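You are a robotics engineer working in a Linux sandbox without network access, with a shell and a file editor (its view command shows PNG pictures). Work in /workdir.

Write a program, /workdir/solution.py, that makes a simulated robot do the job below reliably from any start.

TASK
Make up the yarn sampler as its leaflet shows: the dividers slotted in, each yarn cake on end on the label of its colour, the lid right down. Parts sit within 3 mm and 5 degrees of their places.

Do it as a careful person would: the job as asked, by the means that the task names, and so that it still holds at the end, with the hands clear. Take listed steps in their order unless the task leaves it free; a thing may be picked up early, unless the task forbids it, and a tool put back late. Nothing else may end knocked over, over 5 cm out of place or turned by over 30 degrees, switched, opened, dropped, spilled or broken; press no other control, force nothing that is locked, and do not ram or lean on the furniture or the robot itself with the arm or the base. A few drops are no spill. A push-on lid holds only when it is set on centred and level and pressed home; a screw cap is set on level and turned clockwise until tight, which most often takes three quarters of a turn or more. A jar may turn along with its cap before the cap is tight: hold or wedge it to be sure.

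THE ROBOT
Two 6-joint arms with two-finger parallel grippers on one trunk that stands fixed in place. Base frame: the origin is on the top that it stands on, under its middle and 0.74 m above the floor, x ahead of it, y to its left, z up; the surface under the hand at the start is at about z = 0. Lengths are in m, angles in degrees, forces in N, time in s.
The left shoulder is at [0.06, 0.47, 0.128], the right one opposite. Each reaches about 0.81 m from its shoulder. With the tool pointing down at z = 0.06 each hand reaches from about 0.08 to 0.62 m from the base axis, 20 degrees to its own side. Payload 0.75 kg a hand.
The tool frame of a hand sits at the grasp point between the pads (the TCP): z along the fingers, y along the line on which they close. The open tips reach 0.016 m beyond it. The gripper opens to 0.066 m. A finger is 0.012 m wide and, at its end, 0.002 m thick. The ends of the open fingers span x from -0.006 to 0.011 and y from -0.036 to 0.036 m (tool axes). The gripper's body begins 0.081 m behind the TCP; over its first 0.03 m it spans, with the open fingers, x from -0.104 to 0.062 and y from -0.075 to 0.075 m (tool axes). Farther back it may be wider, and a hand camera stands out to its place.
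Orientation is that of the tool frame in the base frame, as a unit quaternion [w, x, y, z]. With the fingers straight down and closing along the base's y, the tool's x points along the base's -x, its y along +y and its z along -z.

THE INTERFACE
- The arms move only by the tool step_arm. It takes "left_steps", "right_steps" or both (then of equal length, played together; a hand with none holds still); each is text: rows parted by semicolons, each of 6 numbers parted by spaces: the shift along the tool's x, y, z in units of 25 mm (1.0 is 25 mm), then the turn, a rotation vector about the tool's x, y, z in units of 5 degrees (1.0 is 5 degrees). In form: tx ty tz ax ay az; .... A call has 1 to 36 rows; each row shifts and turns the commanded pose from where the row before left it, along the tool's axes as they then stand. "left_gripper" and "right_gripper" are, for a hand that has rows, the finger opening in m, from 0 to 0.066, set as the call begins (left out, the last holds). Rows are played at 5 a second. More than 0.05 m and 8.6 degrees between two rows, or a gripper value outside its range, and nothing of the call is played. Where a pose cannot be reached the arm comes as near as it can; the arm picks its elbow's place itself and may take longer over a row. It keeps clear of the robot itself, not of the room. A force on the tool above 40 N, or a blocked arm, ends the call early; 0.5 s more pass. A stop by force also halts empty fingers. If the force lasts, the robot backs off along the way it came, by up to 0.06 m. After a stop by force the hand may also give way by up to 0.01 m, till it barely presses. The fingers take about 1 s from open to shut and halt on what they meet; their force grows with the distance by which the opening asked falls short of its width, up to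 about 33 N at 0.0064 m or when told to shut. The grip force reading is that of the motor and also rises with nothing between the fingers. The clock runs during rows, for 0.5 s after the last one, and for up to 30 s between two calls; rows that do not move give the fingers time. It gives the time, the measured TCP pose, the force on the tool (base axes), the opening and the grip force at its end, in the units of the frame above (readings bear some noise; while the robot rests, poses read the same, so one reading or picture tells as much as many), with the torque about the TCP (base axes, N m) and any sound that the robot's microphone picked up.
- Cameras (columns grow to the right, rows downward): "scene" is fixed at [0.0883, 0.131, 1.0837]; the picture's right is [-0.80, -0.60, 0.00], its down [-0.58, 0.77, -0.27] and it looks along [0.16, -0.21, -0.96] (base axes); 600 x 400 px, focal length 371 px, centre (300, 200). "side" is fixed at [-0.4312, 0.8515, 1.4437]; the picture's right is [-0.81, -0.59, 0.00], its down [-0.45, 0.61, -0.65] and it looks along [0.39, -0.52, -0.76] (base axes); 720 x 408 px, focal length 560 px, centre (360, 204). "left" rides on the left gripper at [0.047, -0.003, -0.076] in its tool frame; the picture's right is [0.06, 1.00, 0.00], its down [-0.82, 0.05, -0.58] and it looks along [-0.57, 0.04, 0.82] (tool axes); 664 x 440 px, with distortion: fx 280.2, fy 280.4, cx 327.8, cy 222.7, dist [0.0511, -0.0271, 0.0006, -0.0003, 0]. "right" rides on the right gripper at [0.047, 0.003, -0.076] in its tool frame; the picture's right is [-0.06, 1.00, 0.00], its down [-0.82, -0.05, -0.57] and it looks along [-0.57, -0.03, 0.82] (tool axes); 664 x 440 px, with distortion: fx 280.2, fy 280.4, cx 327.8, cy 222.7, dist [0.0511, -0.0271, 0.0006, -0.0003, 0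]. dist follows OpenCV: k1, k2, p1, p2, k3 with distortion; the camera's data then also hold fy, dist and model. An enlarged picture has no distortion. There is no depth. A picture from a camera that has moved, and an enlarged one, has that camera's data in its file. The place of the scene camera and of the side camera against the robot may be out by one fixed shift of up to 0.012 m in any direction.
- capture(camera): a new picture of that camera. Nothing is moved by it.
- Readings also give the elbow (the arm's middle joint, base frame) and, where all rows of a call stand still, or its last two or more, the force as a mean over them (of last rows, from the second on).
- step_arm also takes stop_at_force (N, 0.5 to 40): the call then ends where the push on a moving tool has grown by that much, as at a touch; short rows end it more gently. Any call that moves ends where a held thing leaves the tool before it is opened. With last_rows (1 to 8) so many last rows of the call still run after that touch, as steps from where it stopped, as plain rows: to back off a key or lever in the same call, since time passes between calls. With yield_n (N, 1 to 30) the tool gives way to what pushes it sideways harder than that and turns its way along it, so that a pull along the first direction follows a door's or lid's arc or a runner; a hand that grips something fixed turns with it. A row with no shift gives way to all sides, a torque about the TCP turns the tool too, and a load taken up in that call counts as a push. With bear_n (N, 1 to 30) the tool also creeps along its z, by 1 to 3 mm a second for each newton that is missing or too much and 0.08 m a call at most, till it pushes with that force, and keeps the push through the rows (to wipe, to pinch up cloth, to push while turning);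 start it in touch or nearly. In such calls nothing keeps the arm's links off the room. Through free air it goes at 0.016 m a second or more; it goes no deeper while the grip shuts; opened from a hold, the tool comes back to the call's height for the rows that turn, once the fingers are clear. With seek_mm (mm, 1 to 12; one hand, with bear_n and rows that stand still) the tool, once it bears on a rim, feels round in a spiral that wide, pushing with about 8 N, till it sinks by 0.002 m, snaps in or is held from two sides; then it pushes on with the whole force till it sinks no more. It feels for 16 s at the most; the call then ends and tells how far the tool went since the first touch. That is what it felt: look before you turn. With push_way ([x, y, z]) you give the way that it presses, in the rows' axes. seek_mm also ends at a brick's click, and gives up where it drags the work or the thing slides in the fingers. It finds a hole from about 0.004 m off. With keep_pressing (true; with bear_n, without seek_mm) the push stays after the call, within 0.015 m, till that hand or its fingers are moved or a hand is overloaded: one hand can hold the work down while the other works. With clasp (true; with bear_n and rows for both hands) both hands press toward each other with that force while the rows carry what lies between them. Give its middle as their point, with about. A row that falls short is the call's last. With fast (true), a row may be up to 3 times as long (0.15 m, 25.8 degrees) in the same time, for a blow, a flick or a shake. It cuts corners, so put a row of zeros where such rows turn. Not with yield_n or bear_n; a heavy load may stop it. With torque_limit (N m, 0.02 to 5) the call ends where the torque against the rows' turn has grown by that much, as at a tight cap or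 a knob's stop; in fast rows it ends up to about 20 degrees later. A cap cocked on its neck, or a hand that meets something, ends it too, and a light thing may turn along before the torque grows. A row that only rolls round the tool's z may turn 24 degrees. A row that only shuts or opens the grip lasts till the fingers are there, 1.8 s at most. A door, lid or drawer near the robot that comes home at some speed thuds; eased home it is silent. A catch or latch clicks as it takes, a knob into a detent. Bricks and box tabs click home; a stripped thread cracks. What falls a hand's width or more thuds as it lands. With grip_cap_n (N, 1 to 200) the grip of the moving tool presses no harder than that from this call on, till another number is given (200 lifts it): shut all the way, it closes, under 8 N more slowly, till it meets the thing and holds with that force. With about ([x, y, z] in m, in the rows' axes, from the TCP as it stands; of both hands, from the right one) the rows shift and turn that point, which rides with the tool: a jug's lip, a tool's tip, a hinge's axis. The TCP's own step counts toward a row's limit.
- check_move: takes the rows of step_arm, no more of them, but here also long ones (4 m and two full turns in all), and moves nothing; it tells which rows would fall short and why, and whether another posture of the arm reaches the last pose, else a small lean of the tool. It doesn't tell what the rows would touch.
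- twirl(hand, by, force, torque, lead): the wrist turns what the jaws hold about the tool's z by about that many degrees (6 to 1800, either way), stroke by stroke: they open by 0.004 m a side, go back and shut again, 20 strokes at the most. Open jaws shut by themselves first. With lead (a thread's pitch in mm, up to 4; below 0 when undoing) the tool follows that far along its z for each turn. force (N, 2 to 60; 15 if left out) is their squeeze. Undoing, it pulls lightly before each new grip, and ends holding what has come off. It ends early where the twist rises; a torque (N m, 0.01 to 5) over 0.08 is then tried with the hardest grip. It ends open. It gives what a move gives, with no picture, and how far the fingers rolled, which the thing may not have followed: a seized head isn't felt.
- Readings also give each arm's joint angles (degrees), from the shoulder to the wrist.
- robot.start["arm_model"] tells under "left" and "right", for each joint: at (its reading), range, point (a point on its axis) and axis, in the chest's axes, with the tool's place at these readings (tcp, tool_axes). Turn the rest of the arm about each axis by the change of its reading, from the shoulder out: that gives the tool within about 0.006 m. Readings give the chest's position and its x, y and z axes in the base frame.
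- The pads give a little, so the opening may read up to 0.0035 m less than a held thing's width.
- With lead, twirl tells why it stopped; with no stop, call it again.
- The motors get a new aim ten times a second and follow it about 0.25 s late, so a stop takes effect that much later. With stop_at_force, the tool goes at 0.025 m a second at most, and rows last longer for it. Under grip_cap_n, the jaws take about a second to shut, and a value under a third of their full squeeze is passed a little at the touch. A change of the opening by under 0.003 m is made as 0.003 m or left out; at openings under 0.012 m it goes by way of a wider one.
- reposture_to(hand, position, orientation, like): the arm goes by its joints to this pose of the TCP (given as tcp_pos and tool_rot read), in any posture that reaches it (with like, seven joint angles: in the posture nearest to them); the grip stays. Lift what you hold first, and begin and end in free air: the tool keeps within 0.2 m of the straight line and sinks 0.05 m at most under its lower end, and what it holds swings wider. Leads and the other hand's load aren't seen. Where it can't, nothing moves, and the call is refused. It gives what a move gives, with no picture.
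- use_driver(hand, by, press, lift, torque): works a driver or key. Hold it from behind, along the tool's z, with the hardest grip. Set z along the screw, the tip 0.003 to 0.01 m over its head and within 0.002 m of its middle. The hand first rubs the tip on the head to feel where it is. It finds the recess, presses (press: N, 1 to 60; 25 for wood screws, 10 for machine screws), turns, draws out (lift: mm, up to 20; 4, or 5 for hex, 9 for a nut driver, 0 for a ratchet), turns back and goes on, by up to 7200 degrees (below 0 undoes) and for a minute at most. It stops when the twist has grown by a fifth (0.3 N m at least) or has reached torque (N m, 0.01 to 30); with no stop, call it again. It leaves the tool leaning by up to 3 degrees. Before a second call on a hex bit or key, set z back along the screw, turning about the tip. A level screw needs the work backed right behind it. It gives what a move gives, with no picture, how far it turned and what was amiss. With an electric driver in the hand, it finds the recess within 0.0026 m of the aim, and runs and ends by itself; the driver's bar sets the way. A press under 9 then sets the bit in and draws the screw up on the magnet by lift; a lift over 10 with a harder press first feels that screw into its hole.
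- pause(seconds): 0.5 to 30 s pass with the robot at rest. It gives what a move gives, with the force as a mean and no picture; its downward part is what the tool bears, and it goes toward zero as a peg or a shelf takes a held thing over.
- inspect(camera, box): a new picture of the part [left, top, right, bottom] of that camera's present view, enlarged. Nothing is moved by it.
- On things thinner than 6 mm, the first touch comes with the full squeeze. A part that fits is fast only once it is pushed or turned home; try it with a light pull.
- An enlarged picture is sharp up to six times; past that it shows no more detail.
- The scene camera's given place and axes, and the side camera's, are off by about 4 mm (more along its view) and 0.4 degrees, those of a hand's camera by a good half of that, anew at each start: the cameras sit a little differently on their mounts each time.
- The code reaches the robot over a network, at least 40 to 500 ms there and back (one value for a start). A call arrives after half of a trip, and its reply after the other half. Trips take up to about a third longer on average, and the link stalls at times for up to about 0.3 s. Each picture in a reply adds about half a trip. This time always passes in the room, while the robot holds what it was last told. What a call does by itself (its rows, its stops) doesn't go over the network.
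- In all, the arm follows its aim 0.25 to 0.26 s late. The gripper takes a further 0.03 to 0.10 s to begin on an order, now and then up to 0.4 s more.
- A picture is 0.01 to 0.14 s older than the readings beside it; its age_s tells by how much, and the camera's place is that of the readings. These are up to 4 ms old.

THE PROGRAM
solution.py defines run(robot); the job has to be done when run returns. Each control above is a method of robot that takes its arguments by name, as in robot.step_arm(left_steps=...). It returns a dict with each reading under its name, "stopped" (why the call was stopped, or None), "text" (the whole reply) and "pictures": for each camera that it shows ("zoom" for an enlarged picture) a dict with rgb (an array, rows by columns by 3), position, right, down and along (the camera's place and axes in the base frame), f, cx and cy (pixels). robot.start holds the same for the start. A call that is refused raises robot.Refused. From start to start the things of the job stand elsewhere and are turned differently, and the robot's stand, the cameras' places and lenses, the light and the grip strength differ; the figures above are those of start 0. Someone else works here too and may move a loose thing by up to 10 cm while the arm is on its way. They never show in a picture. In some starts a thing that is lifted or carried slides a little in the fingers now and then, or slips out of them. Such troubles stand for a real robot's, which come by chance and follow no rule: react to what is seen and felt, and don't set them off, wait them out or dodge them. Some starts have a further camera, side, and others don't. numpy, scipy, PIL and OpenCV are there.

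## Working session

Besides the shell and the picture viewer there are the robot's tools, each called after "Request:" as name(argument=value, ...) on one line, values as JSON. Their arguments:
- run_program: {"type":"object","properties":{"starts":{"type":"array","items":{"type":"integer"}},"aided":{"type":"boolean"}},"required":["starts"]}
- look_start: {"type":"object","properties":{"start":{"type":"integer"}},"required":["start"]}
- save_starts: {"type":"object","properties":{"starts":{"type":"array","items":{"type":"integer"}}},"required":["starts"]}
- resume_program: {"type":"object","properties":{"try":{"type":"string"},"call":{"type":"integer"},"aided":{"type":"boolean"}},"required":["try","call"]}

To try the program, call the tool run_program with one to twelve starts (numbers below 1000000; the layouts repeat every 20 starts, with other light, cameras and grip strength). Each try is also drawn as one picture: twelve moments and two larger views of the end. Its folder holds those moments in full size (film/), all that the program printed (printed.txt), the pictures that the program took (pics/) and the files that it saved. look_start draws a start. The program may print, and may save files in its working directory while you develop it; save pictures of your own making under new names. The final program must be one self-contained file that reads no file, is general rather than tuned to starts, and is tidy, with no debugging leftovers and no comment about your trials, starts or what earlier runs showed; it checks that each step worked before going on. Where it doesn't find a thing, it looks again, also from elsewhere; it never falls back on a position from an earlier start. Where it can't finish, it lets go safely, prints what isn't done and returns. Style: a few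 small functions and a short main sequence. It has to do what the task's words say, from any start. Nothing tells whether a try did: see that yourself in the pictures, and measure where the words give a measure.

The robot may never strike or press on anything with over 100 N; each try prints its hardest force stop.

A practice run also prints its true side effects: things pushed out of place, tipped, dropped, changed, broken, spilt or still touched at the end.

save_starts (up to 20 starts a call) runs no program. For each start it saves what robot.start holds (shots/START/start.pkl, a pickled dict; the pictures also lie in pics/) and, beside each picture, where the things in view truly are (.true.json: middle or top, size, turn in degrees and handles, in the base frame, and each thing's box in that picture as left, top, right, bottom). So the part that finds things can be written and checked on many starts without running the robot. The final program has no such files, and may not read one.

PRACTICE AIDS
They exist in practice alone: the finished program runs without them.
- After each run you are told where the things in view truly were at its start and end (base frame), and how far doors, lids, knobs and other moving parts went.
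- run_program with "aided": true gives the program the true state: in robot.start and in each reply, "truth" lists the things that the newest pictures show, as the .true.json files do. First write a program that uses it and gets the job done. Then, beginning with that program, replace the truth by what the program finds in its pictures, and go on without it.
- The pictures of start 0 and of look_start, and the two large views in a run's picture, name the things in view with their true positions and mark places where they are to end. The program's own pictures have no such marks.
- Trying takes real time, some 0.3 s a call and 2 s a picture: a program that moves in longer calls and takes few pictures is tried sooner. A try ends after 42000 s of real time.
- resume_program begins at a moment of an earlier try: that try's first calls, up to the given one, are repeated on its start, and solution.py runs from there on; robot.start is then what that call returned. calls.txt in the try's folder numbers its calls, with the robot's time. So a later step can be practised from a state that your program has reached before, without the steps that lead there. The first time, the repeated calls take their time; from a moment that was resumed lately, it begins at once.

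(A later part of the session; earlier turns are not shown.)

Request:
run_program(starts=[4004,4025,4046,4067,4088,4109,4130,4151,4172,4193,4214,4235])

```text
start 4004: the program ran to its end; ended at 214 s after 119 calls; force stops 0; side effects: none; picture: runs/028_start4004/film.png
truly, at the start (base frame, m): pale divider middle [0.198, 0.068, 0.027], turned -90.0 degrees; dark divider middle [0.475, 0.068, 0.027], turned -90.0 degrees; pale divider middle [0.198, -0.156, 0.027], turned -90.0 degrees; dark divider middle [0.475, -0.156, 0.027], turned -90.0 degrees; sample cake middle [0.333, -0.383, 0.033], turned -90.0 degrees; sample cake middle [0.415, -0.219, 0.033], turned -50.0 degrees; sample cake middle [0.251, -0.301, 0.033], turned -10.0 degrees; sample cake middle [0.415, -0.383, 0.033], turned 30.0 degrees; sample cake middle [0.251, -0.219, 0.033], turned 70.0 degrees; sample cake middle [0.333, -0.219, 0.033], turned 110.0 degrees; sample cake middle [0.415, -0.301, 0.033], turned 150.0 degrees; sample cake middle [0.251, -0.383, 0.033], turned -170.0 degrees; sample cake middle [0.334, -0.317, 0.033], turned 177.0 degrees; sampler lid middle [0.335, 0.221, 0.041], turned -90.0 degrees; sampler box middle [0.335, -0.044, 0.028], turned -90.0 degrees; sampler board middle [0.34, -0.044, 0.011], turned -90.0 degrees
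truly, at the end (base frame, m): pale divider middle [0.306, -0.043, 0.032], turned -90.0 degrees; dark divider middle [0.475, 0.068, 0.027], turned -90.0 degrees; pale divider middle [0.198, -0.156, 0.027], turned -90.0 degrees; dark divider middle [0.475, -0.156, 0.027], turned -90.0 degrees; sample cake middle [0.333, -0.383, 0.033], turned -90.0 degrees; sample cake middle [0.415, -0.219, 0.033], turned -50.0 degrees; sample cake middle [0.251, -0.301, 0.033], turned -10.0 degrees; sample cake middle [0.415, -0.383, 0.033], turned 30.0 degrees; sample cake middle [0.251, -0.219, 0.033], turned 70.0 degrees; sample cake middle [0.333, -0.219, 0.033], turned 110.0 degrees; sample cake middle [0.415, -0.301, 0.033], turned 150.0 degrees; sample cake middle [0.251, -0.383, 0.033], turned -170.0 degrees; sample cake middle [0.334, -0.317, 0.033], turned 177.0 degrees; sampler lid middle [0.335, 0.221, 0.041], turned -90.0 degrees; sampler box middle [0.336, -0.044, 0.028], turned -90.0 degrees; sampler board middle [0.34, -0.044, 0.011], turned -90.0 degrees
Setback: the left arm would have to stretch too far
Setback: the left arm would have to stretch too far
Setback: the left arm would have to stretch too far
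Setback: the left arm would have to stretch too far
Setback: the left arm would have to stretch too far
Setback: the left arm would have to stretch too far
Setback: the left arm would have to stretch too far
Setback: the left arm would have to stretch too far
Setback: the left arm would have to stretch too far
Setback: the left arm would have to stretch too far
Not done: a pale divider, a dark divider, a dark divider, the red cake, the orange cake, the yellow cake, the green cake, the teal cake, the blue cake, the purple cake, the pink cake, the cream cake, the check of the cakes, the lid, taking the hands away

start 4025: the program ran to its end; ended at 1200 s after 648 calls; force stops 0; side effects: none; picture: runs/028_start4025/film.png
truly, at the start (base frame, m): pale divider middle [0.198, 0.068, 0.027], turned -90.0 degrees; dark divider middle [0.475, 0.068, 0.027], turned -90.0 degrees; pale divider middle [0.198, -0.156, 0.027], turned -90.0 degrees; dark divider middle [0.475, -0.156, 0.027], turned -90.0 degrees; sample cake middle [0.333, -0.383, 0.033], turned -90.0 degrees; sample cake middle [0.421, -0.206, 0.033], turned 94.0 degrees; sample cake middle [0.251, -0.301, 0.033], turned -10.0 degrees; sample cake middle [0.415, -0.383, 0.033], turned 30.0 degrees; sample cake middle [0.251, -0.219, 0.033], turned 70.0 degrees; sample cake middle [0.333, -0.219, 0.033], turned 110.0 degrees; sample cake middle [0.415, -0.301, 0.033], turned 150.0 degrees; sample cake middle [0.251, -0.383, 0.033], turned -170.0 degrees; sample cake middle [0.333, -0.301, 0.033], turned -130.0 degrees; sampler lid middle [0.341, 0.272, 0.041], turned 76.0 degrees; sampler box middle [0.335, -0.044, 0.028], turned -90.0 degrees; sampler board middle [0.34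, -0.044, 0.011], turned -90.0 degrees
truly, at the end (base frame, m): pale divider middle [0.364, -0.043, 0.032], turned -90.0 degrees; dark divider middle [0.334, -0.011, 0.032], turned 0.0 degrees; pale divider middle [0.304, -0.043, 0.032], turned -90.0 degrees; dark divider middle [0.334, -0.075, 0.032], turned 180.0 degrees; sample cake middle [0.394, 0.022, 0.038], turned -67.0 degrees; sample cake middle [0.395, -0.043, 0.038], turned 98.0 degrees; sample cake middle [0.394, -0.107, 0.038], turned -11.0 degrees; sample cake middle [0.334, 0.021, 0.038], turned 57.0 degrees; sample cake middle [0.334, -0.044, 0.038], turned 59.0 degrees; sample cake middle [0.334, -0.107, 0.038], turned 109.0 degrees; sample cake middle [0.274, 0.021, 0.038], turned 165.0 degrees; sample cake middle [0.275, -0.043, 0.038], turned -151.0 degrees; sample cake middle [0.274, -0.108, 0.038], turned -120.0 degrees; sampler lid middle [0.334, -0.044, 0.063], turned 90.0 degrees; yellow baby jumper middle [0.622, 0.741, 0.029], its own corners (two of the hem, then the upper outer ends) [[0.58, 0.812, 0.006], [0.688, 0.631, 0.009], [0.673, 0.771, 0.008], [0.665, 0.769, 0.005]], the middle of its top edge [0.659, 0.798, 0.019], 21% lying open; finishing basket middle [0.625, 0.725, 0.04], turned -90.0 degrees
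The sampler is made up.

start 4046: the program ran to its end; ended at 1174 s after 658 calls; force stops 0; side effects: none; picture: runs/028_start4046/film.png
truly, at the start (base frame, m): pale divider middle [0.198, 0.068, 0.027], turned -90.0 degrees; dark divider middle [0.475, 0.068, 0.027], turned -90.0 degrees; pale divider middle [0.198, -0.156, 0.027], turned -90.0 degrees; dark divider middle [0.475, -0.156, 0.027], turned -90.0 degrees; sample cake middle [0.333, -0.383, 0.033], turned -90.0 degrees; sample cake middle [0.415, -0.219, 0.033], turned -50.0 degrees; sample cake middle [0.251, -0.301, 0.033], turned -10.0 degrees; sample cake middle [0.415, -0.383, 0.033], turned 30.0 degrees; sample cake middle [0.251, -0.219, 0.033], turned 70.0 degrees; sample cake middle [0.333, -0.219, 0.033], turned 110.0 degrees; sample cake middle [0.415, -0.301, 0.033], turned 150.0 degrees; sample cake middle [0.251, -0.383, 0.033], turned -170.0 degrees; sample cake middle [0.333, -0.301, 0.033], turned -130.0 degrees; sampler lid middle [0.386, 0.274, 0.041], turned 92.0 degrees; finishing basket middle [0.625, 0.725, 0.04], turned -90.0 degrees; sampler box middle [0.335, -0.044, 0.028], turned -90.0 degrees
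truly, at the end (base frame, m): pale divider middle [0.364, -0.044, 0.032], turned -90.0 degrees; dark divider middle [0.334, -0.011, 0.032], turned 0.0 degrees; pale divider middle [0.304, -0.044, 0.032], turned -90.0 degrees; dark divider middle [0.334, -0.075, 0.032], turned -180.0 degrees; sample cake middle [0.395, 0.02, 0.038], turned -66.0 degrees; sample cake middle [0.394, -0.044, 0.038], turned -42.0 degrees; sample cake middle [0.394, -0.108, 0.038], turned -13.0 degrees; sample cake middle [0.335, 0.02, 0.038], turned 59.0 degrees; sample cake middle [0.333, -0.044, 0.038], turned 60.0 degrees; sample cake middle [0.334, -0.107, 0.038], turned 110.0 degrees; sample cake middle [0.275, 0.02, 0.038], turned 167.0 degrees; sample cake middle [0.274, -0.045, 0.038], turned -151.0 degrees; sample cake middle [0.274, -0.108, 0.038], turned -119.0 degrees; sampler lid middle [0.335, -0.044, 0.063], turned 90.0 degrees; yellow baby jumper middle [0.622, 0.741, 0.029], its own corners (two of the hem, then the upper outer ends) [[0.581, 0.812, 0.006], [0.688, 0.63, 0.009], [0.673, 0.77, 0.008], [0.665, 0.769, 0.005]], the middle of its top edge [0.659, 0.798, 0.019], 21% lying open; finishing basket middle [0.625, 0.725, 0.04], turned -90.0 degrees
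Setback: the yellow cake is not where it should be
The sampler is made up.

start 4067: the program ran to its end; ended at 1019 s after 644 calls; force stops 0; side effects: none; picture: runs/028_start4067/film.png
truly, at the start (base frame, m): pale divider middle [0.198, 0.068, 0.027], turned -90.0 degrees; dark divider middle [0.475, 0.068, 0.027], turned -90.0 degrees; pale divider middle [0.198, -0.156, 0.027], turned -90.0 degrees; dark divider middle [0.475, -0.156, 0.027], turned -90.0 degrees; sample cake middle [0.333, -0.383, 0.033], turned -90.0 degrees; sample cake middle [0.415, -0.219, 0.033], turned -50.0 degrees; sample cake middle [0.251, -0.301, 0.033], turned -10.0 degrees; sample cake middle [0.415, -0.383, 0.033], turned 30.0 degrees; sample cake middle [0.251, -0.219, 0.033], turned 70.0 degrees; sample cake middle [0.333, -0.219, 0.033], turned 110.0 degrees; sample cake middle [0.415, -0.301, 0.033], turned 150.0 degrees; sample cake middle [0.251, -0.383, 0.033], turned -170.0 degrees; sample cake middle [0.333, -0.301, 0.033], turned -130.0 degrees; sampler lid middle [0.351, 0.294, 0.041], turned 96.0 degrees; yellow baby jumper middle [0.622, 0.741, 0.029], its own corners (two of the hem, then the upper outer ends) [[0.58, 0.812, 0.006], [0.688, 0.631, 0.009], [0.673, 0.771, 0.008], [0.665, 0.769, 0.005]], the middle of its top edge [0.659, 0.798, 0.019], 21% lying open; finishing basket middle [0.625, 0.725, 0.04], turned -90.0 degrees
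truly, at the end (base frame, m): pale divider middle [0.364, -0.043, 0.032], turned -90.0 degrees; dark divider middle [0.334, -0.011, 0.032], turned 0.0 degrees; pale divider middle [0.304, -0.043, 0.032], turned -90.0 degrees; dark divider middle [0.334, -0.075, 0.032], turned 180.0 degrees; sample cake middle [0.393, 0.02, 0.038], turned -66.0 degrees; sample cake middle [0.395, -0.044, 0.038], turned -44.0 degrees; sample cake middle [0.395, -0.107, 0.038], turned -12.0 degrees; sample cake middle [0.334, 0.02, 0.038], turned 54.0 degrees; sample cake middle [0.333, -0.043, 0.038], turned 57.0 degrees; sample cake middle [0.333, -0.107, 0.038], turned 109.0 degrees; sample cake middle [0.275, 0.022, 0.038], turned 166.0 degrees; sample cake middle [0.273, -0.044, 0.038], turned -153.0 degrees; sample cake middle [0.274, -0.107, 0.038], turned -121.0 degrees; sampler lid middle [0.334, -0.043, 0.063], turned 90.0 degrees; yellow baby jumper middle [0.622, 0.741, 0.029], its own corners (two of the hem, then the upper outer ends) [[0.58, 0.812, 0.006], [0.688, 0.631, 0.009], [0.673, 0.771, 0.008], [0.665, 0.769, 0.005]], the middle of its top edge [0.659, 0.798, 0.019], 21% lying open; finishing basket middle [0.625, 0.725, 0.04], turned -90.0 degrees
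The sampler is made up.

start 4088: the program ran to its end; ended at 1102 s after 719 calls; force stops 0; side effects: none; picture: runs/028_start4088/film.png
truly, at the start (base frame, m): pale divider middle [0.198, 0.068, 0.027], turned -90.0 degrees; dark divider middle [0.475, 0.068, 0.027], turned -90.0 degrees; pale divider middle [0.198, -0.156, 0.027], turned -90.0 degrees; dark divider middle [0.475, -0.156, 0.027], turned -90.0 degrees; sample cake middle [0.333, -0.383, 0.033], turned -90.0 degrees; sample cake middle [0.415, -0.219, 0.033], turned -50.0 degrees; sample cake middle [0.251, -0.301, 0.033], turned -10.0 degrees; sample cake middle [0.415, -0.383, 0.033], turned 30.0 degrees; sample cake middle [0.251, -0.219, 0.033], turned 70.0 degrees; sample cake middle [0.333, -0.219, 0.033], turned 110.0 degrees; sample cake middle [0.415, -0.301, 0.033], turned 150.0 degrees; sample cake middle [0.251, -0.383, 0.033], turned -170.0 degrees; sample cake middle [0.333, -0.301, 0.033], turned -130.0 degrees; sampler lid middle [0.335, 0.221, 0.041], turned -90.0 degrees; sampler box middle [0.335, -0.044, 0.028], turned -90.0 degrees; sampler board middle [0.34, -0.044, 0.011], turned -90.0 degrees
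truly, at the end (base frame, m): pale divider middle [0.364, -0.043, 0.032], turned -90.0 degrees; dark divider middle [0.334, -0.011, 0.032], turned 0.0 degrees; pale divider middle [0.305, -0.043, 0.032], turned -90.0 degrees; dark divider middle [0.334, -0.075, 0.032], turned -180.0 degrees; sample cake middle [0.393, 0.021, 0.038], turned -68.0 degrees; sample cake middle [0.395, -0.042, 0.038], turned -42.0 degrees; sample cake middle [0.395, -0.107, 0.038], turned -10.0 degrees; sample cake middle [0.334, 0.021, 0.038], turned 59.0 degrees; sample cake middle [0.335, -0.043, 0.038], turned 59.0 degrees; sample cake middle [0.335, -0.106, 0.038], turned 110.0 degrees; sample cake middle [0.274, 0.021, 0.038], turned 166.0 degrees; sample cake middle [0.276, -0.043, 0.038], turned -151.0 degrees; sample cake middle [0.274, -0.107, 0.038], turned -120.0 degrees; sampler lid middle [0.335, -0.043, 0.063], turned -90.0 degrees; yellow baby jumper middle [0.622, 0.741, 0.029], its own corners (two of the hem, then the upper outer ends) [[0.58, 0.812, 0.006], [0.688, 0.631, 0.009], [0.673, 0.771, 0.008], [0.665, 0.769, 0.005]], the middle of its top edge [0.659, 0.798, 0.019], 21% lying open; finishing basket middle [0.625, 0.725, 0.04], turned -90.0 degrees
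Setback: the red cake is not where it should be
The sampler is made up.

start 4109: the program ran to its end; ended at 979 s after 615 calls; force stops 0; side effects: none; picture: runs/028_start4109/film.png
truly, at the start (base frame, m): pale divider middle [0.198, 0.068, 0.027], turned -90.0 degrees; dark divider middle [0.475, 0.068, 0.027], turned -90.0 degrees; pale divider middle [0.198, -0.156, 0.027], turned -90.0 degrees; dark divider middle [0.475, -0.156, 0.027], turned -90.0 degrees; sample cake middle [0.333, -0.383, 0.033], turned -90.0 degrees; sample cake middle [0.42, -0.207, 0.033], turned 86.0 degrees; sample cake middle [0.251, -0.301, 0.033], turned -10.0 degrees; sample cake middle [0.415, -0.383, 0.033], turned 30.0 degrees; sample cake middle [0.24, -0.2, 0.033], turned -90.0 degrees; sample cake middle [0.333, -0.219, 0.033], turned 110.0 degrees; sample cake middle [0.415, -0.301, 0.033], turned 150.0 degrees; sample cake middle [0.251, -0.383, 0.033], turned -170.0 degrees; sample cake middle [0.333, -0.301, 0.033], turned -130.0 degrees; sampler lid middle [0.337, 0.253, 0.041], turned -83.0 degrees; yellow baby jumper middle [0.622, 0.741, 0.029], its own corners (two of the hem, then the upper outer ends) [[0.58, 0.812, 0.006], [0.688, 0.631, 0.009], [0.673, 0.771, 0.008], [0.665, 0.769, 0.005]], the middle of its top edge [0.659, 0.798, 0.019], 21% lying open; finishing basket middle [0.625, 0.725, 0.04], turned -90.0 degrees
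truly, at the end (base frame, m): pale divider middle [0.364, -0.043, 0.032], turned -90.0 degrees; dark divider middle [0.334, -0.011, 0.032], turned 0.0 degrees; pale divider middle [0.304, -0.043, 0.032], turned -90.0 degrees; dark divider middle [0.334, -0.075, 0.032], turned -180.0 degrees; sample cake middle [0.394, 0.022, 0.038], turned -65.0 degrees; sample cake middle [0.394, -0.043, 0.038], turned 93.0 degrees; sample cake middle [0.393, -0.107, 0.038], turned -10.0 degrees; sample cake middle [0.334, 0.021, 0.038], turned 58.0 degrees; sample cake middle [0.334, -0.043, 0.038], turned -104.0 degrees; sample cake middle [0.335, -0.106, 0.038], turned 110.0 degrees; sample cake middle [0.274, 0.022, 0.038], turned 167.0 degrees; sample cake middle [0.274, -0.043, 0.038], turned -152.0 degrees; sample cake middle [0.273, -0.108, 0.038], turned -119.0 degrees; sampler lid middle [0.334, -0.044, 0.063], turned -90.0 degrees; yellow baby jumper middle [0.622, 0.741, 0.029], its own corners (two of the hem, then the upper outer ends) [[0.58, 0.812, 0.006], [0.688, 0.631, 0.009], [0.673, 0.771, 0.008], [0.665, 0.769, 0.005]], the middle of its top edge [0.659, 0.798, 0.019], 21% lying open; finishing basket middle [0.625, 0.725, 0.04], turned -90.0 degrees
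The sampler is made up.

start 4130: the program ran to its end; ended at 1013 s after 659 calls; force stops 0; side effects: none; picture: runs/028_start4130/film.png
truly, at the start (base frame, m): pale divider middle [0.198, 0.068, 0.027], turned -90.0 degrees; dark divider middle [0.475, 0.068, 0.027], turned -90.0 degrees; pale divider middle [0.198, -0.156, 0.027], turned -90.0 degrees; dark divider middle [0.475, -0.156, 0.027], turned -90.0 degrees; sample cake middle [0.333, -0.383, 0.033], turned -90.0 degrees; sample cake middle [0.415, -0.219, 0.033], turned -50.0 degrees; sample cake middle [0.251, -0.301, 0.033], turned -10.0 degrees; sample cake middle [0.415, -0.383, 0.033], turned 30.0 degrees; sample cake middle [0.251, -0.219, 0.033], turned 70.0 degrees; sample cake middle [0.333, -0.219, 0.033], turned 110.0 degrees; sample cake middle [0.415, -0.301, 0.033], turned 150.0 degrees; sample cake middle [0.251, -0.383, 0.033], turned -170.0 degrees; sample cake middle [0.333, -0.301, 0.033], turned -130.0 degrees; sampler lid middle [0.355, 0.209, 0.041], turned 89.0 degrees; sampler box middle [0.335, -0.044, 0.028], turned -90.0 degrees; sampler board middle [0.34, -0.044, 0.011], turned -90.0 degrees
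truly, at the end (base frame, m): pale divider middle [0.304, -0.044, 0.032], turned -90.0 degrees; dark divider middle [0.334, -0.012, 0.032], turned 0.0 degrees; pale divider middle [0.364, -0.044, 0.032], turned -90.0 degrees; dark divider middle [0.334, -0.076, 0.032], turned -180.0 degrees; sample cake middle [0.393, 0.019, 0.038], turned -67.0 degrees; sample cake middle [0.395, -0.043, 0.038], turned -44.0 degrees; sample cake middle [0.394, -0.109, 0.038], turned -12.0 degrees; sample cake middle [0.334, 0.021, 0.038], turned 57.0 degrees; sample cake middle [0.335, -0.043, 0.038], turned 56.0 degrees; sample cake middle [0.334, -0.108, 0.038], turned 108.0 degrees; sample cake middle [0.274, 0.021, 0.038], turned 166.0 degrees; sample cake middle [0.274, -0.044, 0.038], turned -153.0 degrees; sample cake middle [0.273, -0.109, 0.038], turned -121.0 degrees; sampler lid middle [0.334, -0.043, 0.063], turned 90.0 degrees; finishing basket middle [0.625, 0.725, 0.04], turned -90.0 degrees
The sampler is made up.

start 4151: the program ran to its end; ended at 1305 s after 776 calls; force stops 0; side effects: none; picture: runs/028_start4151/film.png
truly, at the start (base frame, m): pale divider middle [0.198, 0.068, 0.027], turned -90.0 degrees; dark divider middle [0.475, 0.068, 0.027], turned -90.0 degrees; pale divider middle [0.198, -0.156, 0.027], turned -90.0 degrees; dark divider middle [0.475, -0.156, 0.027], turned -90.0 degrees; sample cake middle [0.333, -0.383, 0.033], turned -90.0 degrees; sample cake middle [0.415, -0.219, 0.033], turned -50.0 degrees; sample cake middle [0.251, -0.301, 0.033], turned -10.0 degrees; sample cake middle [0.415, -0.383, 0.033], turned 30.0 degrees; sample cake middle [0.251, -0.219, 0.033], turned 70.0 degrees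; sample cake middle [0.333, -0.219, 0.033], turned 110.0 degrees; sample cake middle [0.415, -0.301, 0.033], turned 150.0 degrees; sample cake middle [0.251, -0.383, 0.033], turned -170.0 degrees; sample cake middle [0.333, -0.301, 0.033], turned -130.0 degrees; sampler lid middle [0.36, 0.318, 0.041], turned 42.0 degrees; yellow baby jumper middle [0.622, 0.741, 0.029], its own corners (two of the hem, then the upper outer ends) [[0.581, 0.812, 0.006], [0.688, 0.63, 0.009], [0.673, 0.77, 0.008], [0.665, 0.769, 0.005]], the middle of its top edge [0.659, 0.798, 0.019], 21% lying open; finishing basket middle [0.625, 0.725, 0.04], turned -90.0 degrees
truly, at the end (base frame, m): pale divider middle [0.364, -0.045, 0.032], turned -90.0 degrees; dark divider middle [0.334, -0.012, 0.032], turned 0.0 degrees; pale divider middle [0.304, -0.045, 0.032], turned -90.0 degrees; dark divider middle [0.334, -0.076, 0.032], turned -180.0 degrees; sample cake middle [0.394, 0.019, 0.038], turned -67.0 degrees; sample cake middle [0.394, -0.045, 0.038], turned -44.0 degrees; sample cake middle [0.394, -0.108, 0.038], turned -12.0 degrees; sample cake middle [0.334, 0.021, 0.038], turned 56.0 degrees; sample cake middle [0.333, -0.044, 0.038], turned 58.0 degrees; sample cake middle [0.334, -0.108, 0.038], turned 108.0 degrees; sample cake middle [0.273, 0.019, 0.038], turned 166.0 degrees; sample cake middle [0.273, -0.045, 0.038], turned -153.0 degrees; sample cake middle [0.275, -0.109, 0.038], turned -123.0 degrees; sampler lid middle [0.334, -0.044, 0.063], turned 90.0 degrees; yellow baby jumper middle [0.622, 0.741, 0.029], its own corners (two of the hem, then the upper outer ends) [[0.581, 0.812, 0.006], [0.688, 0.63, 0.009], [0.673, 0.77, 0.008], [0.665, 0.769, 0.005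]], the middle of its top edge [0.659, 0.798, 0.019], 21% lying open; finishing basket middle [0.625, 0.725, 0.04], turned -90.0 degrees
The sampler is made up.

start 4172: the program ran to its end; ended at 1106 s after 680 calls; force stops 0; side effects: none; picture: runs/028_start4172/film.png
truly, at the start (base frame, m): pale divider middle [0.198, 0.068, 0.027], turned -90.0 degrees; dark divider middle [0.475, 0.068, 0.027], turned -90.0 degrees; pale divider middle [0.198, -0.156, 0.027], turned -90.0 degrees; dark divider middle [0.475, -0.156, 0.027], turned -90.0 degrees; sample cake middle [0.333, -0.383, 0.033], turned -90.0 degrees; sample cake middle [0.415, -0.219, 0.033], turned -50.0 degrees; sample cake middle [0.251, -0.301, 0.033], turned -10.0 degrees; sample cake middle [0.415, -0.383, 0.033], turned 30.0 degrees; sample cake middle [0.251, -0.219, 0.033], turned 70.0 degrees; sample cake middle [0.333, -0.219, 0.033], turned 110.0 degrees; sample cake middle [0.415, -0.301, 0.033], turned 150.0 degrees; sample cake middle [0.251, -0.383, 0.033], turned -170.0 degrees; sample cake middle [0.333, -0.301, 0.033], turned -130.0 degrees; sampler lid middle [0.333, 0.32, 0.041], turned 92.0 degrees; sampler box middle [0.335, -0.044, 0.028], turned -90.0 degrees; sampler board middle [0.34, -0.044, 0.011], turned -90.0 degrees
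truly, at the end (base frame, m): pale divider middle [0.304, -0.044, 0.032], turned -90.0 degrees; dark divider middle [0.334, -0.012, 0.032], turned 0.0 degrees; pale divider middle [0.364, -0.044, 0.032], turned -90.0 degrees; dark divider middle [0.334, -0.076, 0.032], turned 180.0 degrees; sample cake middle [0.394, 0.022, 0.038], turned -65.0 degrees; sample cake middle [0.395, -0.044, 0.038], turned -42.0 degrees; sample cake middle [0.394, -0.108, 0.038], turned -11.0 degrees; sample cake middle [0.334, 0.02, 0.038], turned 57.0 degrees; sample cake middle [0.334, -0.044, 0.038], turned 59.0 degrees; sample cake middle [0.334, -0.107, 0.038], turned 110.0 degrees; sample cake middle [0.274, 0.021, 0.038], turned 166.0 degrees; sample cake middle [0.273, -0.044, 0.038], turned -151.0 degrees; sample cake middle [0.273, -0.108, 0.038], turned -120.0 degrees; sampler lid middle [0.334, -0.044, 0.063], turned 90.0 degrees; yellow baby jumper middle [0.622, 0.741, 0.029], its own corners (two of the hem, then the upper outer ends) [[0.58, 0.812, 0.006], [0.688, 0.631, 0.009], [0.673, 0.771, 0.008], [0.665, 0.769, 0.005]], the middle of its top edge [0.659, 0.798, 0.019], 21% lying open; finishing basket middle [0.625, 0.725, 0.04], turned -90.0 degrees
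The sampler is made up.

start 4193: the program ran to its end; ended at 1192 s after 690 calls; force stops 0; side effects: none; picture: runs/028_start4193/film.png
truly, at the start (base frame, m): pale divider middle [0.198, 0.068, 0.027], turned -90.0 degrees; dark divider middle [0.475, 0.068, 0.027], turned -90.0 degrees; pale divider middle [0.198, -0.156, 0.027], turned -90.0 degrees; dark divider middle [0.475, -0.156, 0.027], turned -90.0 degrees; sample cake middle [0.333, -0.383, 0.033], turned -90.0 degrees; sample cake middle [0.415, -0.219, 0.033], turned -50.0 degrees; sample cake middle [0.251, -0.301, 0.033], turned -10.0 degrees; sample cake middle [0.415, -0.383, 0.033], turned 30.0 degrees; sample cake middle [0.251, -0.219, 0.033], turned 70.0 degrees; sample cake middle [0.333, -0.219, 0.033], turned 110.0 degrees; sample cake middle [0.415, -0.301, 0.033], turned 150.0 degrees; sample cake middle [0.231, -0.376, 0.033], turned 6.0 degrees; sample cake middle [0.333, -0.301, 0.033], turned -130.0 degrees; sampler lid middle [0.335, 0.221, 0.041], turned -90.0 degrees; finishing basket middle [0.625, 0.725, 0.04], turned -90.0 degrees; yellow baby jumper middle [0.622, 0.741, 0.029], its own corners (two of the hem, then the upper outer ends) [[0.58, 0.812, 0.006], [0.688, 0.631, 0.009], [0.673, 0.771, 0.008], [0.665, 0.769, 0.005]], the middle of its top edge [0.659, 0.798, 0.019], 21% lying open
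truly, at the end (base frame, m): pale divider middle [0.304, -0.045, 0.032], turned -90.0 degrees; dark divider middle [0.334, -0.013, 0.032], turned 0.0 degrees; pale divider middle [0.364, -0.045, 0.032], turned -90.0 degrees; dark divider middle [0.334, -0.077, 0.032], turned -180.0 degrees; sample cake middle [0.394, 0.019, 0.038], turned -66.0 degrees; sample cake middle [0.394, -0.044, 0.038], turned -42.0 degrees; sample cake middle [0.394, -0.109, 0.038], turned -10.0 degrees; sample cake middle [0.334, 0.019, 0.038], turned 57.0 degrees; sample cake middle [0.334, -0.045, 0.038], turned 60.0 degrees; sample cake middle [0.333, -0.109, 0.038], turned 110.0 degrees; sample cake middle [0.274, 0.019, 0.038], turned 166.0 degrees; sample cake middle [0.274, -0.045, 0.038], turned 20.0 degrees; sample cake middle [0.274, -0.109, 0.038], turned -120.0 degrees; sampler lid middle [0.334, -0.045, 0.063], turned -90.0 degrees; yellow baby jumper middle [0.622, 0.741, 0.029], its own corners (two of the hem, then the upper outer ends) [[0.58, 0.812, 0.006], [0.688, 0.631, 0.009], [0.673, 0.771, 0.008], [0.665, 0.769, 0.005]], the middle of its top edge [0.659, 0.798, 0.019], 21% lying open; finishing basket middle [0.625, 0.725, 0.04], turned -90.0 degrees
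The sampler is made up.

start 4214: the program ran to its end; ended at 1081 s after 633 calls; force stops 0; side effects: none; picture: runs/028_start4214/film.png
truly, at the start (base frame, m): pale divider middle [0.198, 0.068, 0.027], turned -90.0 degrees; dark divider middle [0.475, 0.068, 0.027], turned -90.0 degrees; pale divider middle [0.198, -0.156, 0.027], turned -90.0 degrees; dark divider middle [0.475, -0.156, 0.027], turned -90.0 degrees; sample cake middle [0.333, -0.383, 0.033], turned -90.0 degrees; sample cake middle [0.415, -0.219, 0.033], turned -50.0 degrees; sample cake middle [0.251, -0.301, 0.033], turned -10.0 degrees; sample cake middle [0.431, -0.378, 0.033], turned 105.0 degrees; sample cake middle [0.251, -0.219, 0.033], turned 70.0 degrees; sample cake middle [0.333, -0.219, 0.033], turned 110.0 degrees; sample cake middle [0.415, -0.301, 0.033], turned 150.0 degrees; sample cake middle [0.251, -0.383, 0.033], turned -170.0 degrees; sample cake middle [0.333, -0.301, 0.033], turned -130.0 degrees; sampler lid middle [0.394, 0.297, 0.041], turned -176.0 degrees; yellow baby jumper middle [0.622, 0.741, 0.029], its own corners (two of the hem, then the upper outer ends) [[0.58, 0.812, 0.006], [0.688, 0.631, 0.009], [0.673, 0.771, 0.008], [0.665, 0.769, 0.005]], the middle of its top edge [0.659, 0.798, 0.019], 21% lying open; finishing basket middle [0.625, 0.725, 0.04], turned -90.0 degrees
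truly, at the end (base frame, m): pale divider middle [0.304, -0.045, 0.032], turned -90.0 degrees; dark divider middle [0.334, -0.013, 0.032], turned 0.0 degrees; pale divider middle [0.364, -0.045, 0.032], turned -90.0 degrees; dark divider middle [0.334, -0.076, 0.032], turned -180.0 degrees; sample cake middle [0.394, 0.02, 0.038], turned -66.0 degrees; sample cake middle [0.394, -0.044, 0.038], turned -42.0 degrees; sample cake middle [0.394, -0.108, 0.038], turned -10.0 degrees; sample cake middle [0.334, 0.021, 0.038], turned 87.0 degrees; sample cake middle [0.334, -0.044, 0.038], turned 60.0 degrees; sample cake middle [0.334, -0.109, 0.038], turned 110.0 degrees; sample cake middle [0.274, 0.019, 0.038], turned 167.0 degrees; sample cake middle [0.274, -0.045, 0.038], turned -151.0 degrees; sample cake middle [0.273, -0.11, 0.038], turned -121.0 degrees; sampler lid middle [0.334, -0.044, 0.063], turned 90.0 degrees; yellow baby jumper middle [0.622, 0.741, 0.029], its own corners (two of the hem, then the upper outer ends) [[0.58, 0.812, 0.006], [0.688, 0.631, 0.009], [0.673, 0.771, 0.008], [0.665, 0.769, 0.005]], the middle of its top edge [0.659, 0.798, 0.019], 21% lying open; finishing basket middle [0.625, 0.725, 0.04], turned -90.0 degrees
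Setback: the green cake is not where it should be
The sampler is made up.

start 4235: the program ran to its end; ended at 1109 s after 725 calls; force stops 0; side effects: none; picture: runs/028_start4235/film.png
truly, at the start (base frame, m): pale divider middle [0.198, 0.068, 0.027], turned -90.0 degrees; dark divider middle [0.475, 0.068, 0.027], turned -90.0 degrees; pale divider middle [0.198, -0.156, 0.027], turned -90.0 degrees; dark divider middle [0.475, -0.156, 0.027], turned -90.0 degrees; sample cake middle [0.333, -0.383, 0.033], turned -90.0 degrees; sample cake middle [0.427, -0.209, 0.033], turned 156.0 degrees; sample cake middle [0.251, -0.301, 0.033], turned -10.0 degrees; sample cake middle [0.415, -0.383, 0.033], turned 30.0 degrees; sample cake middle [0.251, -0.219, 0.033], turned 70.0 degrees; sample cake middle [0.333, -0.219, 0.033], turned 110.0 degrees; sample cake middle [0.415, -0.301, 0.033], turned 150.0 degrees; sample cake middle [0.251, -0.383, 0.033], turned -170.0 degrees; sample cake middle [0.333, -0.301, 0.033], turned -130.0 degrees; sampler lid middle [0.335, 0.221, 0.041], turned -90.0 degrees; sampler box middle [0.335, -0.044, 0.028], turned -90.0 degrees; sampler board middle [0.34, -0.044, 0.011], turned -90.0 degrees
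truly, at the end (base frame, m): pale divider middle [0.364, -0.044, 0.032], turned -90.0 degrees; dark divider middle [0.334, -0.012, 0.032], turned 0.0 degrees; pale divider middle [0.304, -0.044, 0.032], turned -90.0 degrees; dark divider middle [0.334, -0.076, 0.032], turned -180.0 degrees; sample cake middle [0.394, 0.02, 0.038], turned -65.0 degrees; sample cake middle [0.394, -0.044, 0.038], turned 164.0 degrees; sample cake middle [0.395, -0.108, 0.038], turned -10.0 degrees; sample cake middle [0.334, 0.019, 0.038], turned 58.0 degrees; sample cake middle [0.335, -0.044, 0.038], turned 60.0 degrees; sample cake middle [0.335, -0.107, 0.038], turned 110.0 degrees; sample cake middle [0.274, 0.02, 0.038], turned 167.0 degrees; sample cake middle [0.275, -0.045, 0.038], turned -151.0 degrees; sample cake middle [0.275, -0.108, 0.038], turned -119.0 degrees; sampler lid middle [0.334, -0.043, 0.063], turned -90.0 degrees; finishing basket middle [0.625, 0.725, 0.04], turned -90.0 degrees
The sampler is made up.
```

```bash
cd /workdir && ls && cat runs/028_start4004/printed.txt && wc -l runs/028_start4004/calls.txt && tail -40 runs/028_start4004/calls.txt | cut -c1-260
```

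```text
ba.pkl
ba.py
bench_cakes.pkl
cal13.pkl
ck.sh
final.sh
k1.py
k2.py
k3.py
kin0.py
layouts.txt
lib0.py
mk.sh
mont.py
off.py
pics
rows.pkl
runs
shots
shots.py
solution.py
src
src_old
start0
sub.py
sweep.py
t1.py
t10.py
t11.py
t12.py
t13.py
t14.py
t15.py
t16.py
t17.py
t18.py
t19.py
t2.py
t20.py
t21.py
t22.py
t23.py
t24.py
t25.py
t26.py
t27.py
t28.py
t29.py
t3.py
t30.py
t31.py
t32.py
t33.py
t34.py
t35.py
t36.py
t37.py
t38.py
t39.py
t4.py
t40.py
t41.py
t42.py
t43.py
t44.py
t45.py
t46.py
t47.py
t48.py
t49.py
t5.py
t50.py
t51.py
t52.py
t53.py
t54.py
t55.py
t56.py
t57.py
t58.py
t59.py
t6.py
t60.py
t61.py
t62.py
t7.py
t8.py
t9.py
v
vis0.py
vs.py
Setback: the left arm would have to stretch too far
Setback: the left arm would have to stretch too far
Setback: the left arm would have to stretch too far
Setback: the left arm would have to stretch too far
Setback: the left arm would have to stretch too far
Setback: the left arm would have to stretch too far
Setback: the left arm would have to stretch too far
Setback: the left arm would have to stretch too far
Setback: the left arm would have to stretch too far
Setback: the left arm would have to stretch too far
Not done: a pale divider, a dark divider, a dark divider, the red cake, the orange cake, the yellow cake, the green cake, the teal cake, the blue cake, the purple cake, the pink cake, the cream cake, the check of the cakes, the lid, taking the hands away
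119 runs/028_start4004/calls.txt
80 184.7 s step_arm
81 184.8 s capture
82 184.9 s capture
83 185.1 s inspect
84 187.2 s step_arm
85 187.3 s capture
86 187.5 s capture
87 187.7 s inspect
88 189.4 s step_arm
89 190.8 s step_arm
90 190.9 s capture
91 191.0 s capture
92 191.3 s inspect
93 192.8 s step_arm
94 194.2 s step_arm
95 194.3 s capture
96 194.5 s capture
97 194.7 s inspect
98 196.2 s step_arm
99 197.8 s step_arm
100 197.9 s capture
101 198.1 s capture
102 198.2 s inspect
103 199.8 s step_arm
104 201.4 s step_arm
105 201.6 s capture
106 201.7 s capture
107 201.9 s inspect
108 203.9 s step_arm
109 205.7 s step_arm
110 205.8 s capture
111 205.9 s capture
112 206.1 s inspect
113 207.4 s step_arm
114 208.8 s step_arm
115 211.7 s step_arm
116 213.9 s step_arm
117 214.0 s capture
118 214.2 s capture
119 214.4 s inspect
```

```bash
cd /workdir && cat src/d_arm.py 2>/dev/null || ls src
```

```text
# ---------------------------------------------------------------- arms

class Arm:
    """One arm. It learns from its camera where the tool truly is, and steers each joint through the
    play that friction leaves between command and reading."""

    JOINTS = [0, 1, 3, 4, 5, 6]
    STIFFNESS = np.array([43, 265, 227, 78, 37, 10])  # N m per radian

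    def __init__(self, robot, side):
        self.robot, self.side, self.sign = robot, side, 1 if side == "left" else -1
        start = robot.start
        model = start["arm_model"][side]
        chest = from_axes(start["chest position"], start["chest axes"])
        self.home = np.radians(model["at"])[self.JOINTS]
        self.limits = np.radians(model["range"])[self.JOINTS]
        self.pivots = carry(chest, np.array(model["point"])[self.JOINTS])
        axes = np.array(model["axis"])[self.JOINTS] @ chest[:3, :3].T
        self.axes = axes / norm(axes, axis=1, keepdims=True)
        self.home_tool = chest @ from_axes(model["tcp"], model["tool_axes"])
        self.take(start)
        self.aim = self.looked_from = self.joints
        self.play = np.radians([0.5, 1.1, 0.4, 0.15, 0.25, 0.5])
        self.low, self.load = -self.play / 2, np.zeros(6)
        self.taken_from = None
        # What the camera teaches: joint offsets, the camera's mount, the robot's place, and the doubt of all three.
        self.offsets = np.zeros(6)
        self.mount = self.given_mount = inv(self.chain(self.joints)[0]) @ View(start["pictures"][side]).given
        self.base = np.eye(4)
        self.doubt = block_diag(np.diag(np.radians([2, 2, 2, 3, 3, 3]) ** 2), spread(0.0025, 0.3),
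                                spread((0.012, 0.012, 0.002), (0.05, 0.05, 0.6)))

    def take(self, reply):
        """Takes in a reply; the joint and pose readings together tell the joints better than either alone."""
        self.reply, self.width = reply, reply[self.side + "_gripper_width"]
        rotation = Rotation.from_quat(np.roll(reply[self.side + "_tool_rot"], -1)).as_matrix()
        joints = np.radians(reply[self.side + "_joint angles"])[self.JOINTS]
        tool, screws = self.chain(joints)
        slopes = adjoint(inv(tool)) @ screws
        gain = slopes.T @ inv(slopes @ slopes.T + spread(0.00012, 0.06) / np.radians(0.035) ** 2)
        self.joints = joints + gain @ to_step(inv(tool) @ pose(reply[self.side + "_tcp_pos"], rotation))

    def chain(self, joints):
        """The tool's pose in the robot's frame, and each joint's screw axis there."""
        frame, screws = np.eye(4), []
        for pivot, axis, angle in zip(self.pivots, self.axes, joints - self.home):
            screws.append((carry(frame, pivot), frame[:3, :3] @ axis))
            rotation = cv2.Rodrigues(axis * angle)[0]
            frame = frame @ pose(pivot - rotation @ pivot, rotation)
        pivots, axes = np.transpose(screws, (1, 0, 2))
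        return frame @ self.home_tool, np.c_[np.cross(pivots, axes), axes].T

    def solve(self, target, joints):
        for _ in range(40):
            tool, screws = self.chain(joints)
            step = np.linalg.solve(screws.T @ screws + 1e-6 * np.eye(6), screws.T @ to_step(target @ inv(tool)))
            joints = joints + step / max(1.0, np.abs(step).max() / 0.2)
            if np.abs(step).max() < 1e-5:
                break
        return joints

    def tool_at(self, joints, base=None):
        return (self.base if base is None else base) @ self.chain(joints + self.offsets)[0]

    @property
    def tool(self):
        """The tool's true pose in the box's frame."""
        return self.tool_at(self.joints)

    def joints_for(self, tool):
        target = inv(self.base) @ tool
        seeds = [np.r_[waist, 0.3, 1.4, 0, 1.4, roll] for waist in (0, 0.9) for roll in (-2, 0, 2)]
        seed = min(seeds, key=lambda joints: norm(to_step(inv(self.chain(joints)[0]) @ target)))
        joints = self.solve(target, seed) - self.offsets
        return np.r_[joints[:5], wrap(joints[5], 2 * np.pi)]

    def reaches(self, tool):
        """Whether the arm gets there with its elbow well bent and not swung out behind the shoulder."""
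        joints = self.joints_for(tool)
        inside = np.all((joints > self.limits[:, 0] + 0.15) & (joints < self.limits[:, 1] - 0.15))
        easy = joints[2] > np.radians(42) and np.sin(joints[1] + 0.2) * np.sin(abs(joints[0])) > -0.16
        return inside and easy and norm(to_step(inv(self.tool_at(joints)) @ tool)) < 1e-3

    def outward(self, point):
        """The heading from the shoulder to a point."""
        return heading(np.asarray(point)[:2] - carry(self.base, self.pivots[0])[:2])

    def send(self, aims, **options):
        """Commands these joint angles in turn, as rows of tool steps."""
        if min(aim[2] for aim in aims) < np.radians(22):
            raise Setback("the %s arm would have to stretch too far" % self.side)
        frames = [self.chain(aim)[0] for aim in [self.aim, *aims]]
        steps = [to_step(inv(a) @ b) / np.repeat([0.025, np.radians(5)], 3) for a, b in zip(frames, frames[1:])]
        options[self.side + "_steps"] = ";".join(" ".join("%.6f" % value for value in step) for step in steps)
        self.take(self.robot.step_arm(**options))
        self.aim = aims[-1]
        self.heed_stop()

    def heed_stop(self):
        """A call that ended early, by force or by a lost part, is a setback."""
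        if self.reply["stopped"]:
            self.aim, self.load = self.joints, np.zeros(6)
            if "left the tool" in self.reply["stopped"]:
                self.taken_from = None
            raise Setback(self.reply["stopped"])

    def follow(self, path, force=None):
        """Leads the joints along a path, each command ahead of its joint by that joint's play. A force is
        what the tool is to push with meanwhile; with none, it is in free air and learns about the play."""
        aims, aim, previous, way = [], self.aim - self.load, self.joints, np.zeros(6)
        for joints in path:
            moving = np.abs(joints - previous) > np.radians(0.02)
            way = np.where(moving, np.sign(joints - previous), way)
            lag = self.low + self.play * (way < 0)
            if not aims:
                aims.append(np.where(moving, aim + 0.7 * (previous - lag - aim), aim))
            aim, previous = np.where(moving, joints - lag, aim), np.where(moving, joints, previous)
            aims.append(aim)
        before, loads = self.joints, np.linspace(self.load, self.load_for(force), len(aims) + 1)
        self.load = loads[-1]
        for rows in np.array_split([*(aims + loads[1:]), aim + self.load], len(aims) // 36 + 1):
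            self.send(rows)
        if force is None:
            self.learn_play(np.where(np.sign(self.joints - before) == way, self.joints - before, 0))

    def load_for(self, force):
        """How far the commands must lie beyond the joints for the pads to push with a force."""
        force = np.zeros(3) if force is None else np.array(force)
        screws = adjoint(self.base) @ self.chain(self.joints + self.offsets)[1]
        return np.r_[force, np.cross(carry(self.tool, PADS), force)] @ screws / self.STIFFNESS

    def learn_play(self, moved):
        """A joint that has just moved rests at an end of its play, any other within it."""
        lag = self.joints - self.aim
        at_end = lag - self.play * (moved < 0)
        self.low = np.where(np.abs(moved) > np.radians(0.12), 0.7 * at_end + 0.3 * self.low, self.low)
        self.low = np.clip(np.clip(self.low, lag - self.play - 0.001, lag + 0.001), -0.04, 0.025)

    def gauge_play(self):
        """Rocks all joints to and fro in free air to see how far the readings trail each way."""
        middle, lags = self.aim, []
        for side in (1, -1) * 3:
            self.send([middle + np.radians(side * part) for part in (0.3, 1.2, 1.7, 2, 2, 2)])
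            lags.append(side * (self.aim - self.joints))
        self.play = np.clip(0.6 * 1.8 * np.mean(lags, 0) + 0.4 * self.play, 0, 0.04)
        self.learn_play(-np.ones(6))

    def line(self, start, tool, pace):
        """Joint angles along a straight line to the pose, eased in and out."""
        goal, here = self.joints_for(tool), self.tool_at(start)
        step = to_step(inv(here) @ tool)
        count = np.ceil(1.5 * max(norm(step[:3]) / pace, norm(step[3:]) / 0.11, np.abs(goal - start).max() / 0.08, 0.5))
        path, joints = [], start + self.offsets
        for part in np.arange(1, count + 1) / count:
            part = part * part * (3 - 2 * part)
            position = here[:3, 3] + part * (tool[:3, 3] - here[:3, 3])
            rotation = self.tool_at(start + part * (goal - start))[:3, :3]
            joints = self.solve(inv(self.base) @ pose(position, rotation), joints)
            path.append(joints - self.offsets)
        return path

    def move(self, *tools, pace=0.028, force=None):
        path = [self.joints]
        for tool in tools:
            path += self.line(path[-1], tool, pace)
        self.follow(path[1:], force)

    def settle(self, tool, tolerance=0.0008):
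        """Moves to the pose and corrects until the readings agree with it."""
        self.move(tool, pace=0.01)
        for _ in range(10):
            miss = to_step(self.tool @ inv(tool) @ shift(*tool[:3, 3])) - np.r_[tool[:3, 3], 0, 0, 0]
            if norm(miss * (1, 1, 0.5, 0.05, 0.05, 0.08)) < tolerance:
                break
            self.follow([self.joints + 0.7 * (self.joints_for(tool) - self.joints)])

    def travel(self, tool, height=CRUISE):
        """Goes up, across and down to the pose."""
        ends = [shift(z=max(0, height - end[2, 3])) @ end for end in (self.tool, tool)]
        self.move(*ends, tool)

    def rest_pose(self):
        return self.base @ pointing_down((0.37, 0.47 * self.sign, 0.26), 0)

    def unfold(self):
        """Takes a known posture, clear of the board."""
        joints = self.joints_for(self.rest_pose())
        rest = self.chain(joints)[0]
        self.take(self.robot.reposture_to(
            hand=self.side, position=rest[:3, 3].tolist(), like=np.insert(np.degrees(joints), 2, 0).tolist(),
            orientation=np.roll(Rotation.from_matrix(rest[:3, :3]).as_quat(), 1).tolist()))
        self.aim, self.low, self.load = joints, -self.play / 2, np.zeros(6)
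        self.heed_stop()
        self.learn_play(np.zeros(6))

    def park(self):
        if norm(self.tool[:3, 3] - self.rest_pose()[:3, 3]) > 0.03:
            self.travel(self.rest_pose())

    def grip(self, width, **options):
        self.send([self.aim] * 3, **{self.side + "_gripper": float(np.clip(width, 0, OPEN))}, **options)

    def seize(self, what, least, most, force=200):
        """Shuts the fingers on a thing whose width lies between least and most."""
        self.grip(0, grip_cap_n=force)
        print("  gripped", what, self.side, self.width, self.reply[self.side + "_gripper_force"])  #dev
        if not least < self.width < most:
            raise Setback("the fingers missed " + what)
        self.taken_from = self.tool

    def let_go(self, opening):
        """Opens the fingers a little, draws them straight up and opens them fully."""
        self.taken_from = None
        self.grip(opening)
        self.move(shift(z=0.04) @ self.tool, pace=0.007)
        self.grip(OPEN)

    def picture(self, box=None):
        """A new view from the hand's camera, placed by what the arm has learned so far."""
        reply = self.robot.inspect(camera=self.side, box=box) if box else self.robot.capture(camera=self.side)
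        view = View(reply["pictures"]["zoom" if box else self.side])
        if not box:
            self.joints = self.solve(view.given @ inv(self.given_mount), self.joints)
        view.pose = self.tool @ self.mount
        return view

    def locate(self, view, shape, others=(), start=None):
        """Fits the box in a view of this hand and corrects the arm's model by it. Tells whether it fitted."""
        drift = np.radians(0.05) + 0.003 * np.abs(self.joints - self.looked_from)
        self.doubt += np.diag(np.r_[drift, np.zeros(6), 0.0003, 0.0003, 0, 0, 0, 0.0005] ** 2)
        self.looked_from = self.joints
        screws = adjoint(self.base) @ self.chain(self.joints + self.offsets)[1]
        slopes = np.hstack([screws, adjoint(view.pose), np.eye(6)])
        before = slopes @ self.doubt @ slopes.T
        frame, after, share = fit([view], shape, np.eye(4), before, others, start)
        if share < 0.7:
            start = best_fit([view], shape, frame, spread(0.004, 0.5), others)[0]
            print("    first share %.2f" % share)  #dev
            frame, after, share = fit([view], shape, np.eye(4), before, others, start)
        print("    locate", self.side, "%.2f" % share, fmt(inv(frame)))  #dev
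        if share > 0.55:
            gain = self.doubt @ slopes.T @ inv(before)
            change = gain @ to_step(inv(frame))
            self.doubt -= gain @ (before - after) @ gain.T
            self.offsets = self.offsets + change[:6]
            self.mount = self.mount @ from_step(change[6:12])
            self.base = from_step(change[12:]) @ self.base
            view.pose = inv(frame) @ view.pose
        return share > 0.55

    def peering(self, eye, point=(0, 0, LEDGE)):
        """The tool pose that has the camera at the eye, and the point in its view above the fingers."""
        ray = np.subtract(point, eye)
        tool = pointing_down((0, 0, 0), heading(ray), np.degrees(np.arctan2(norm(ray[:2]), -ray[2])) - 18)
        return shift(*(np.array(eye) - (tool @ self.mount)[:3, 3])) @ tool
```

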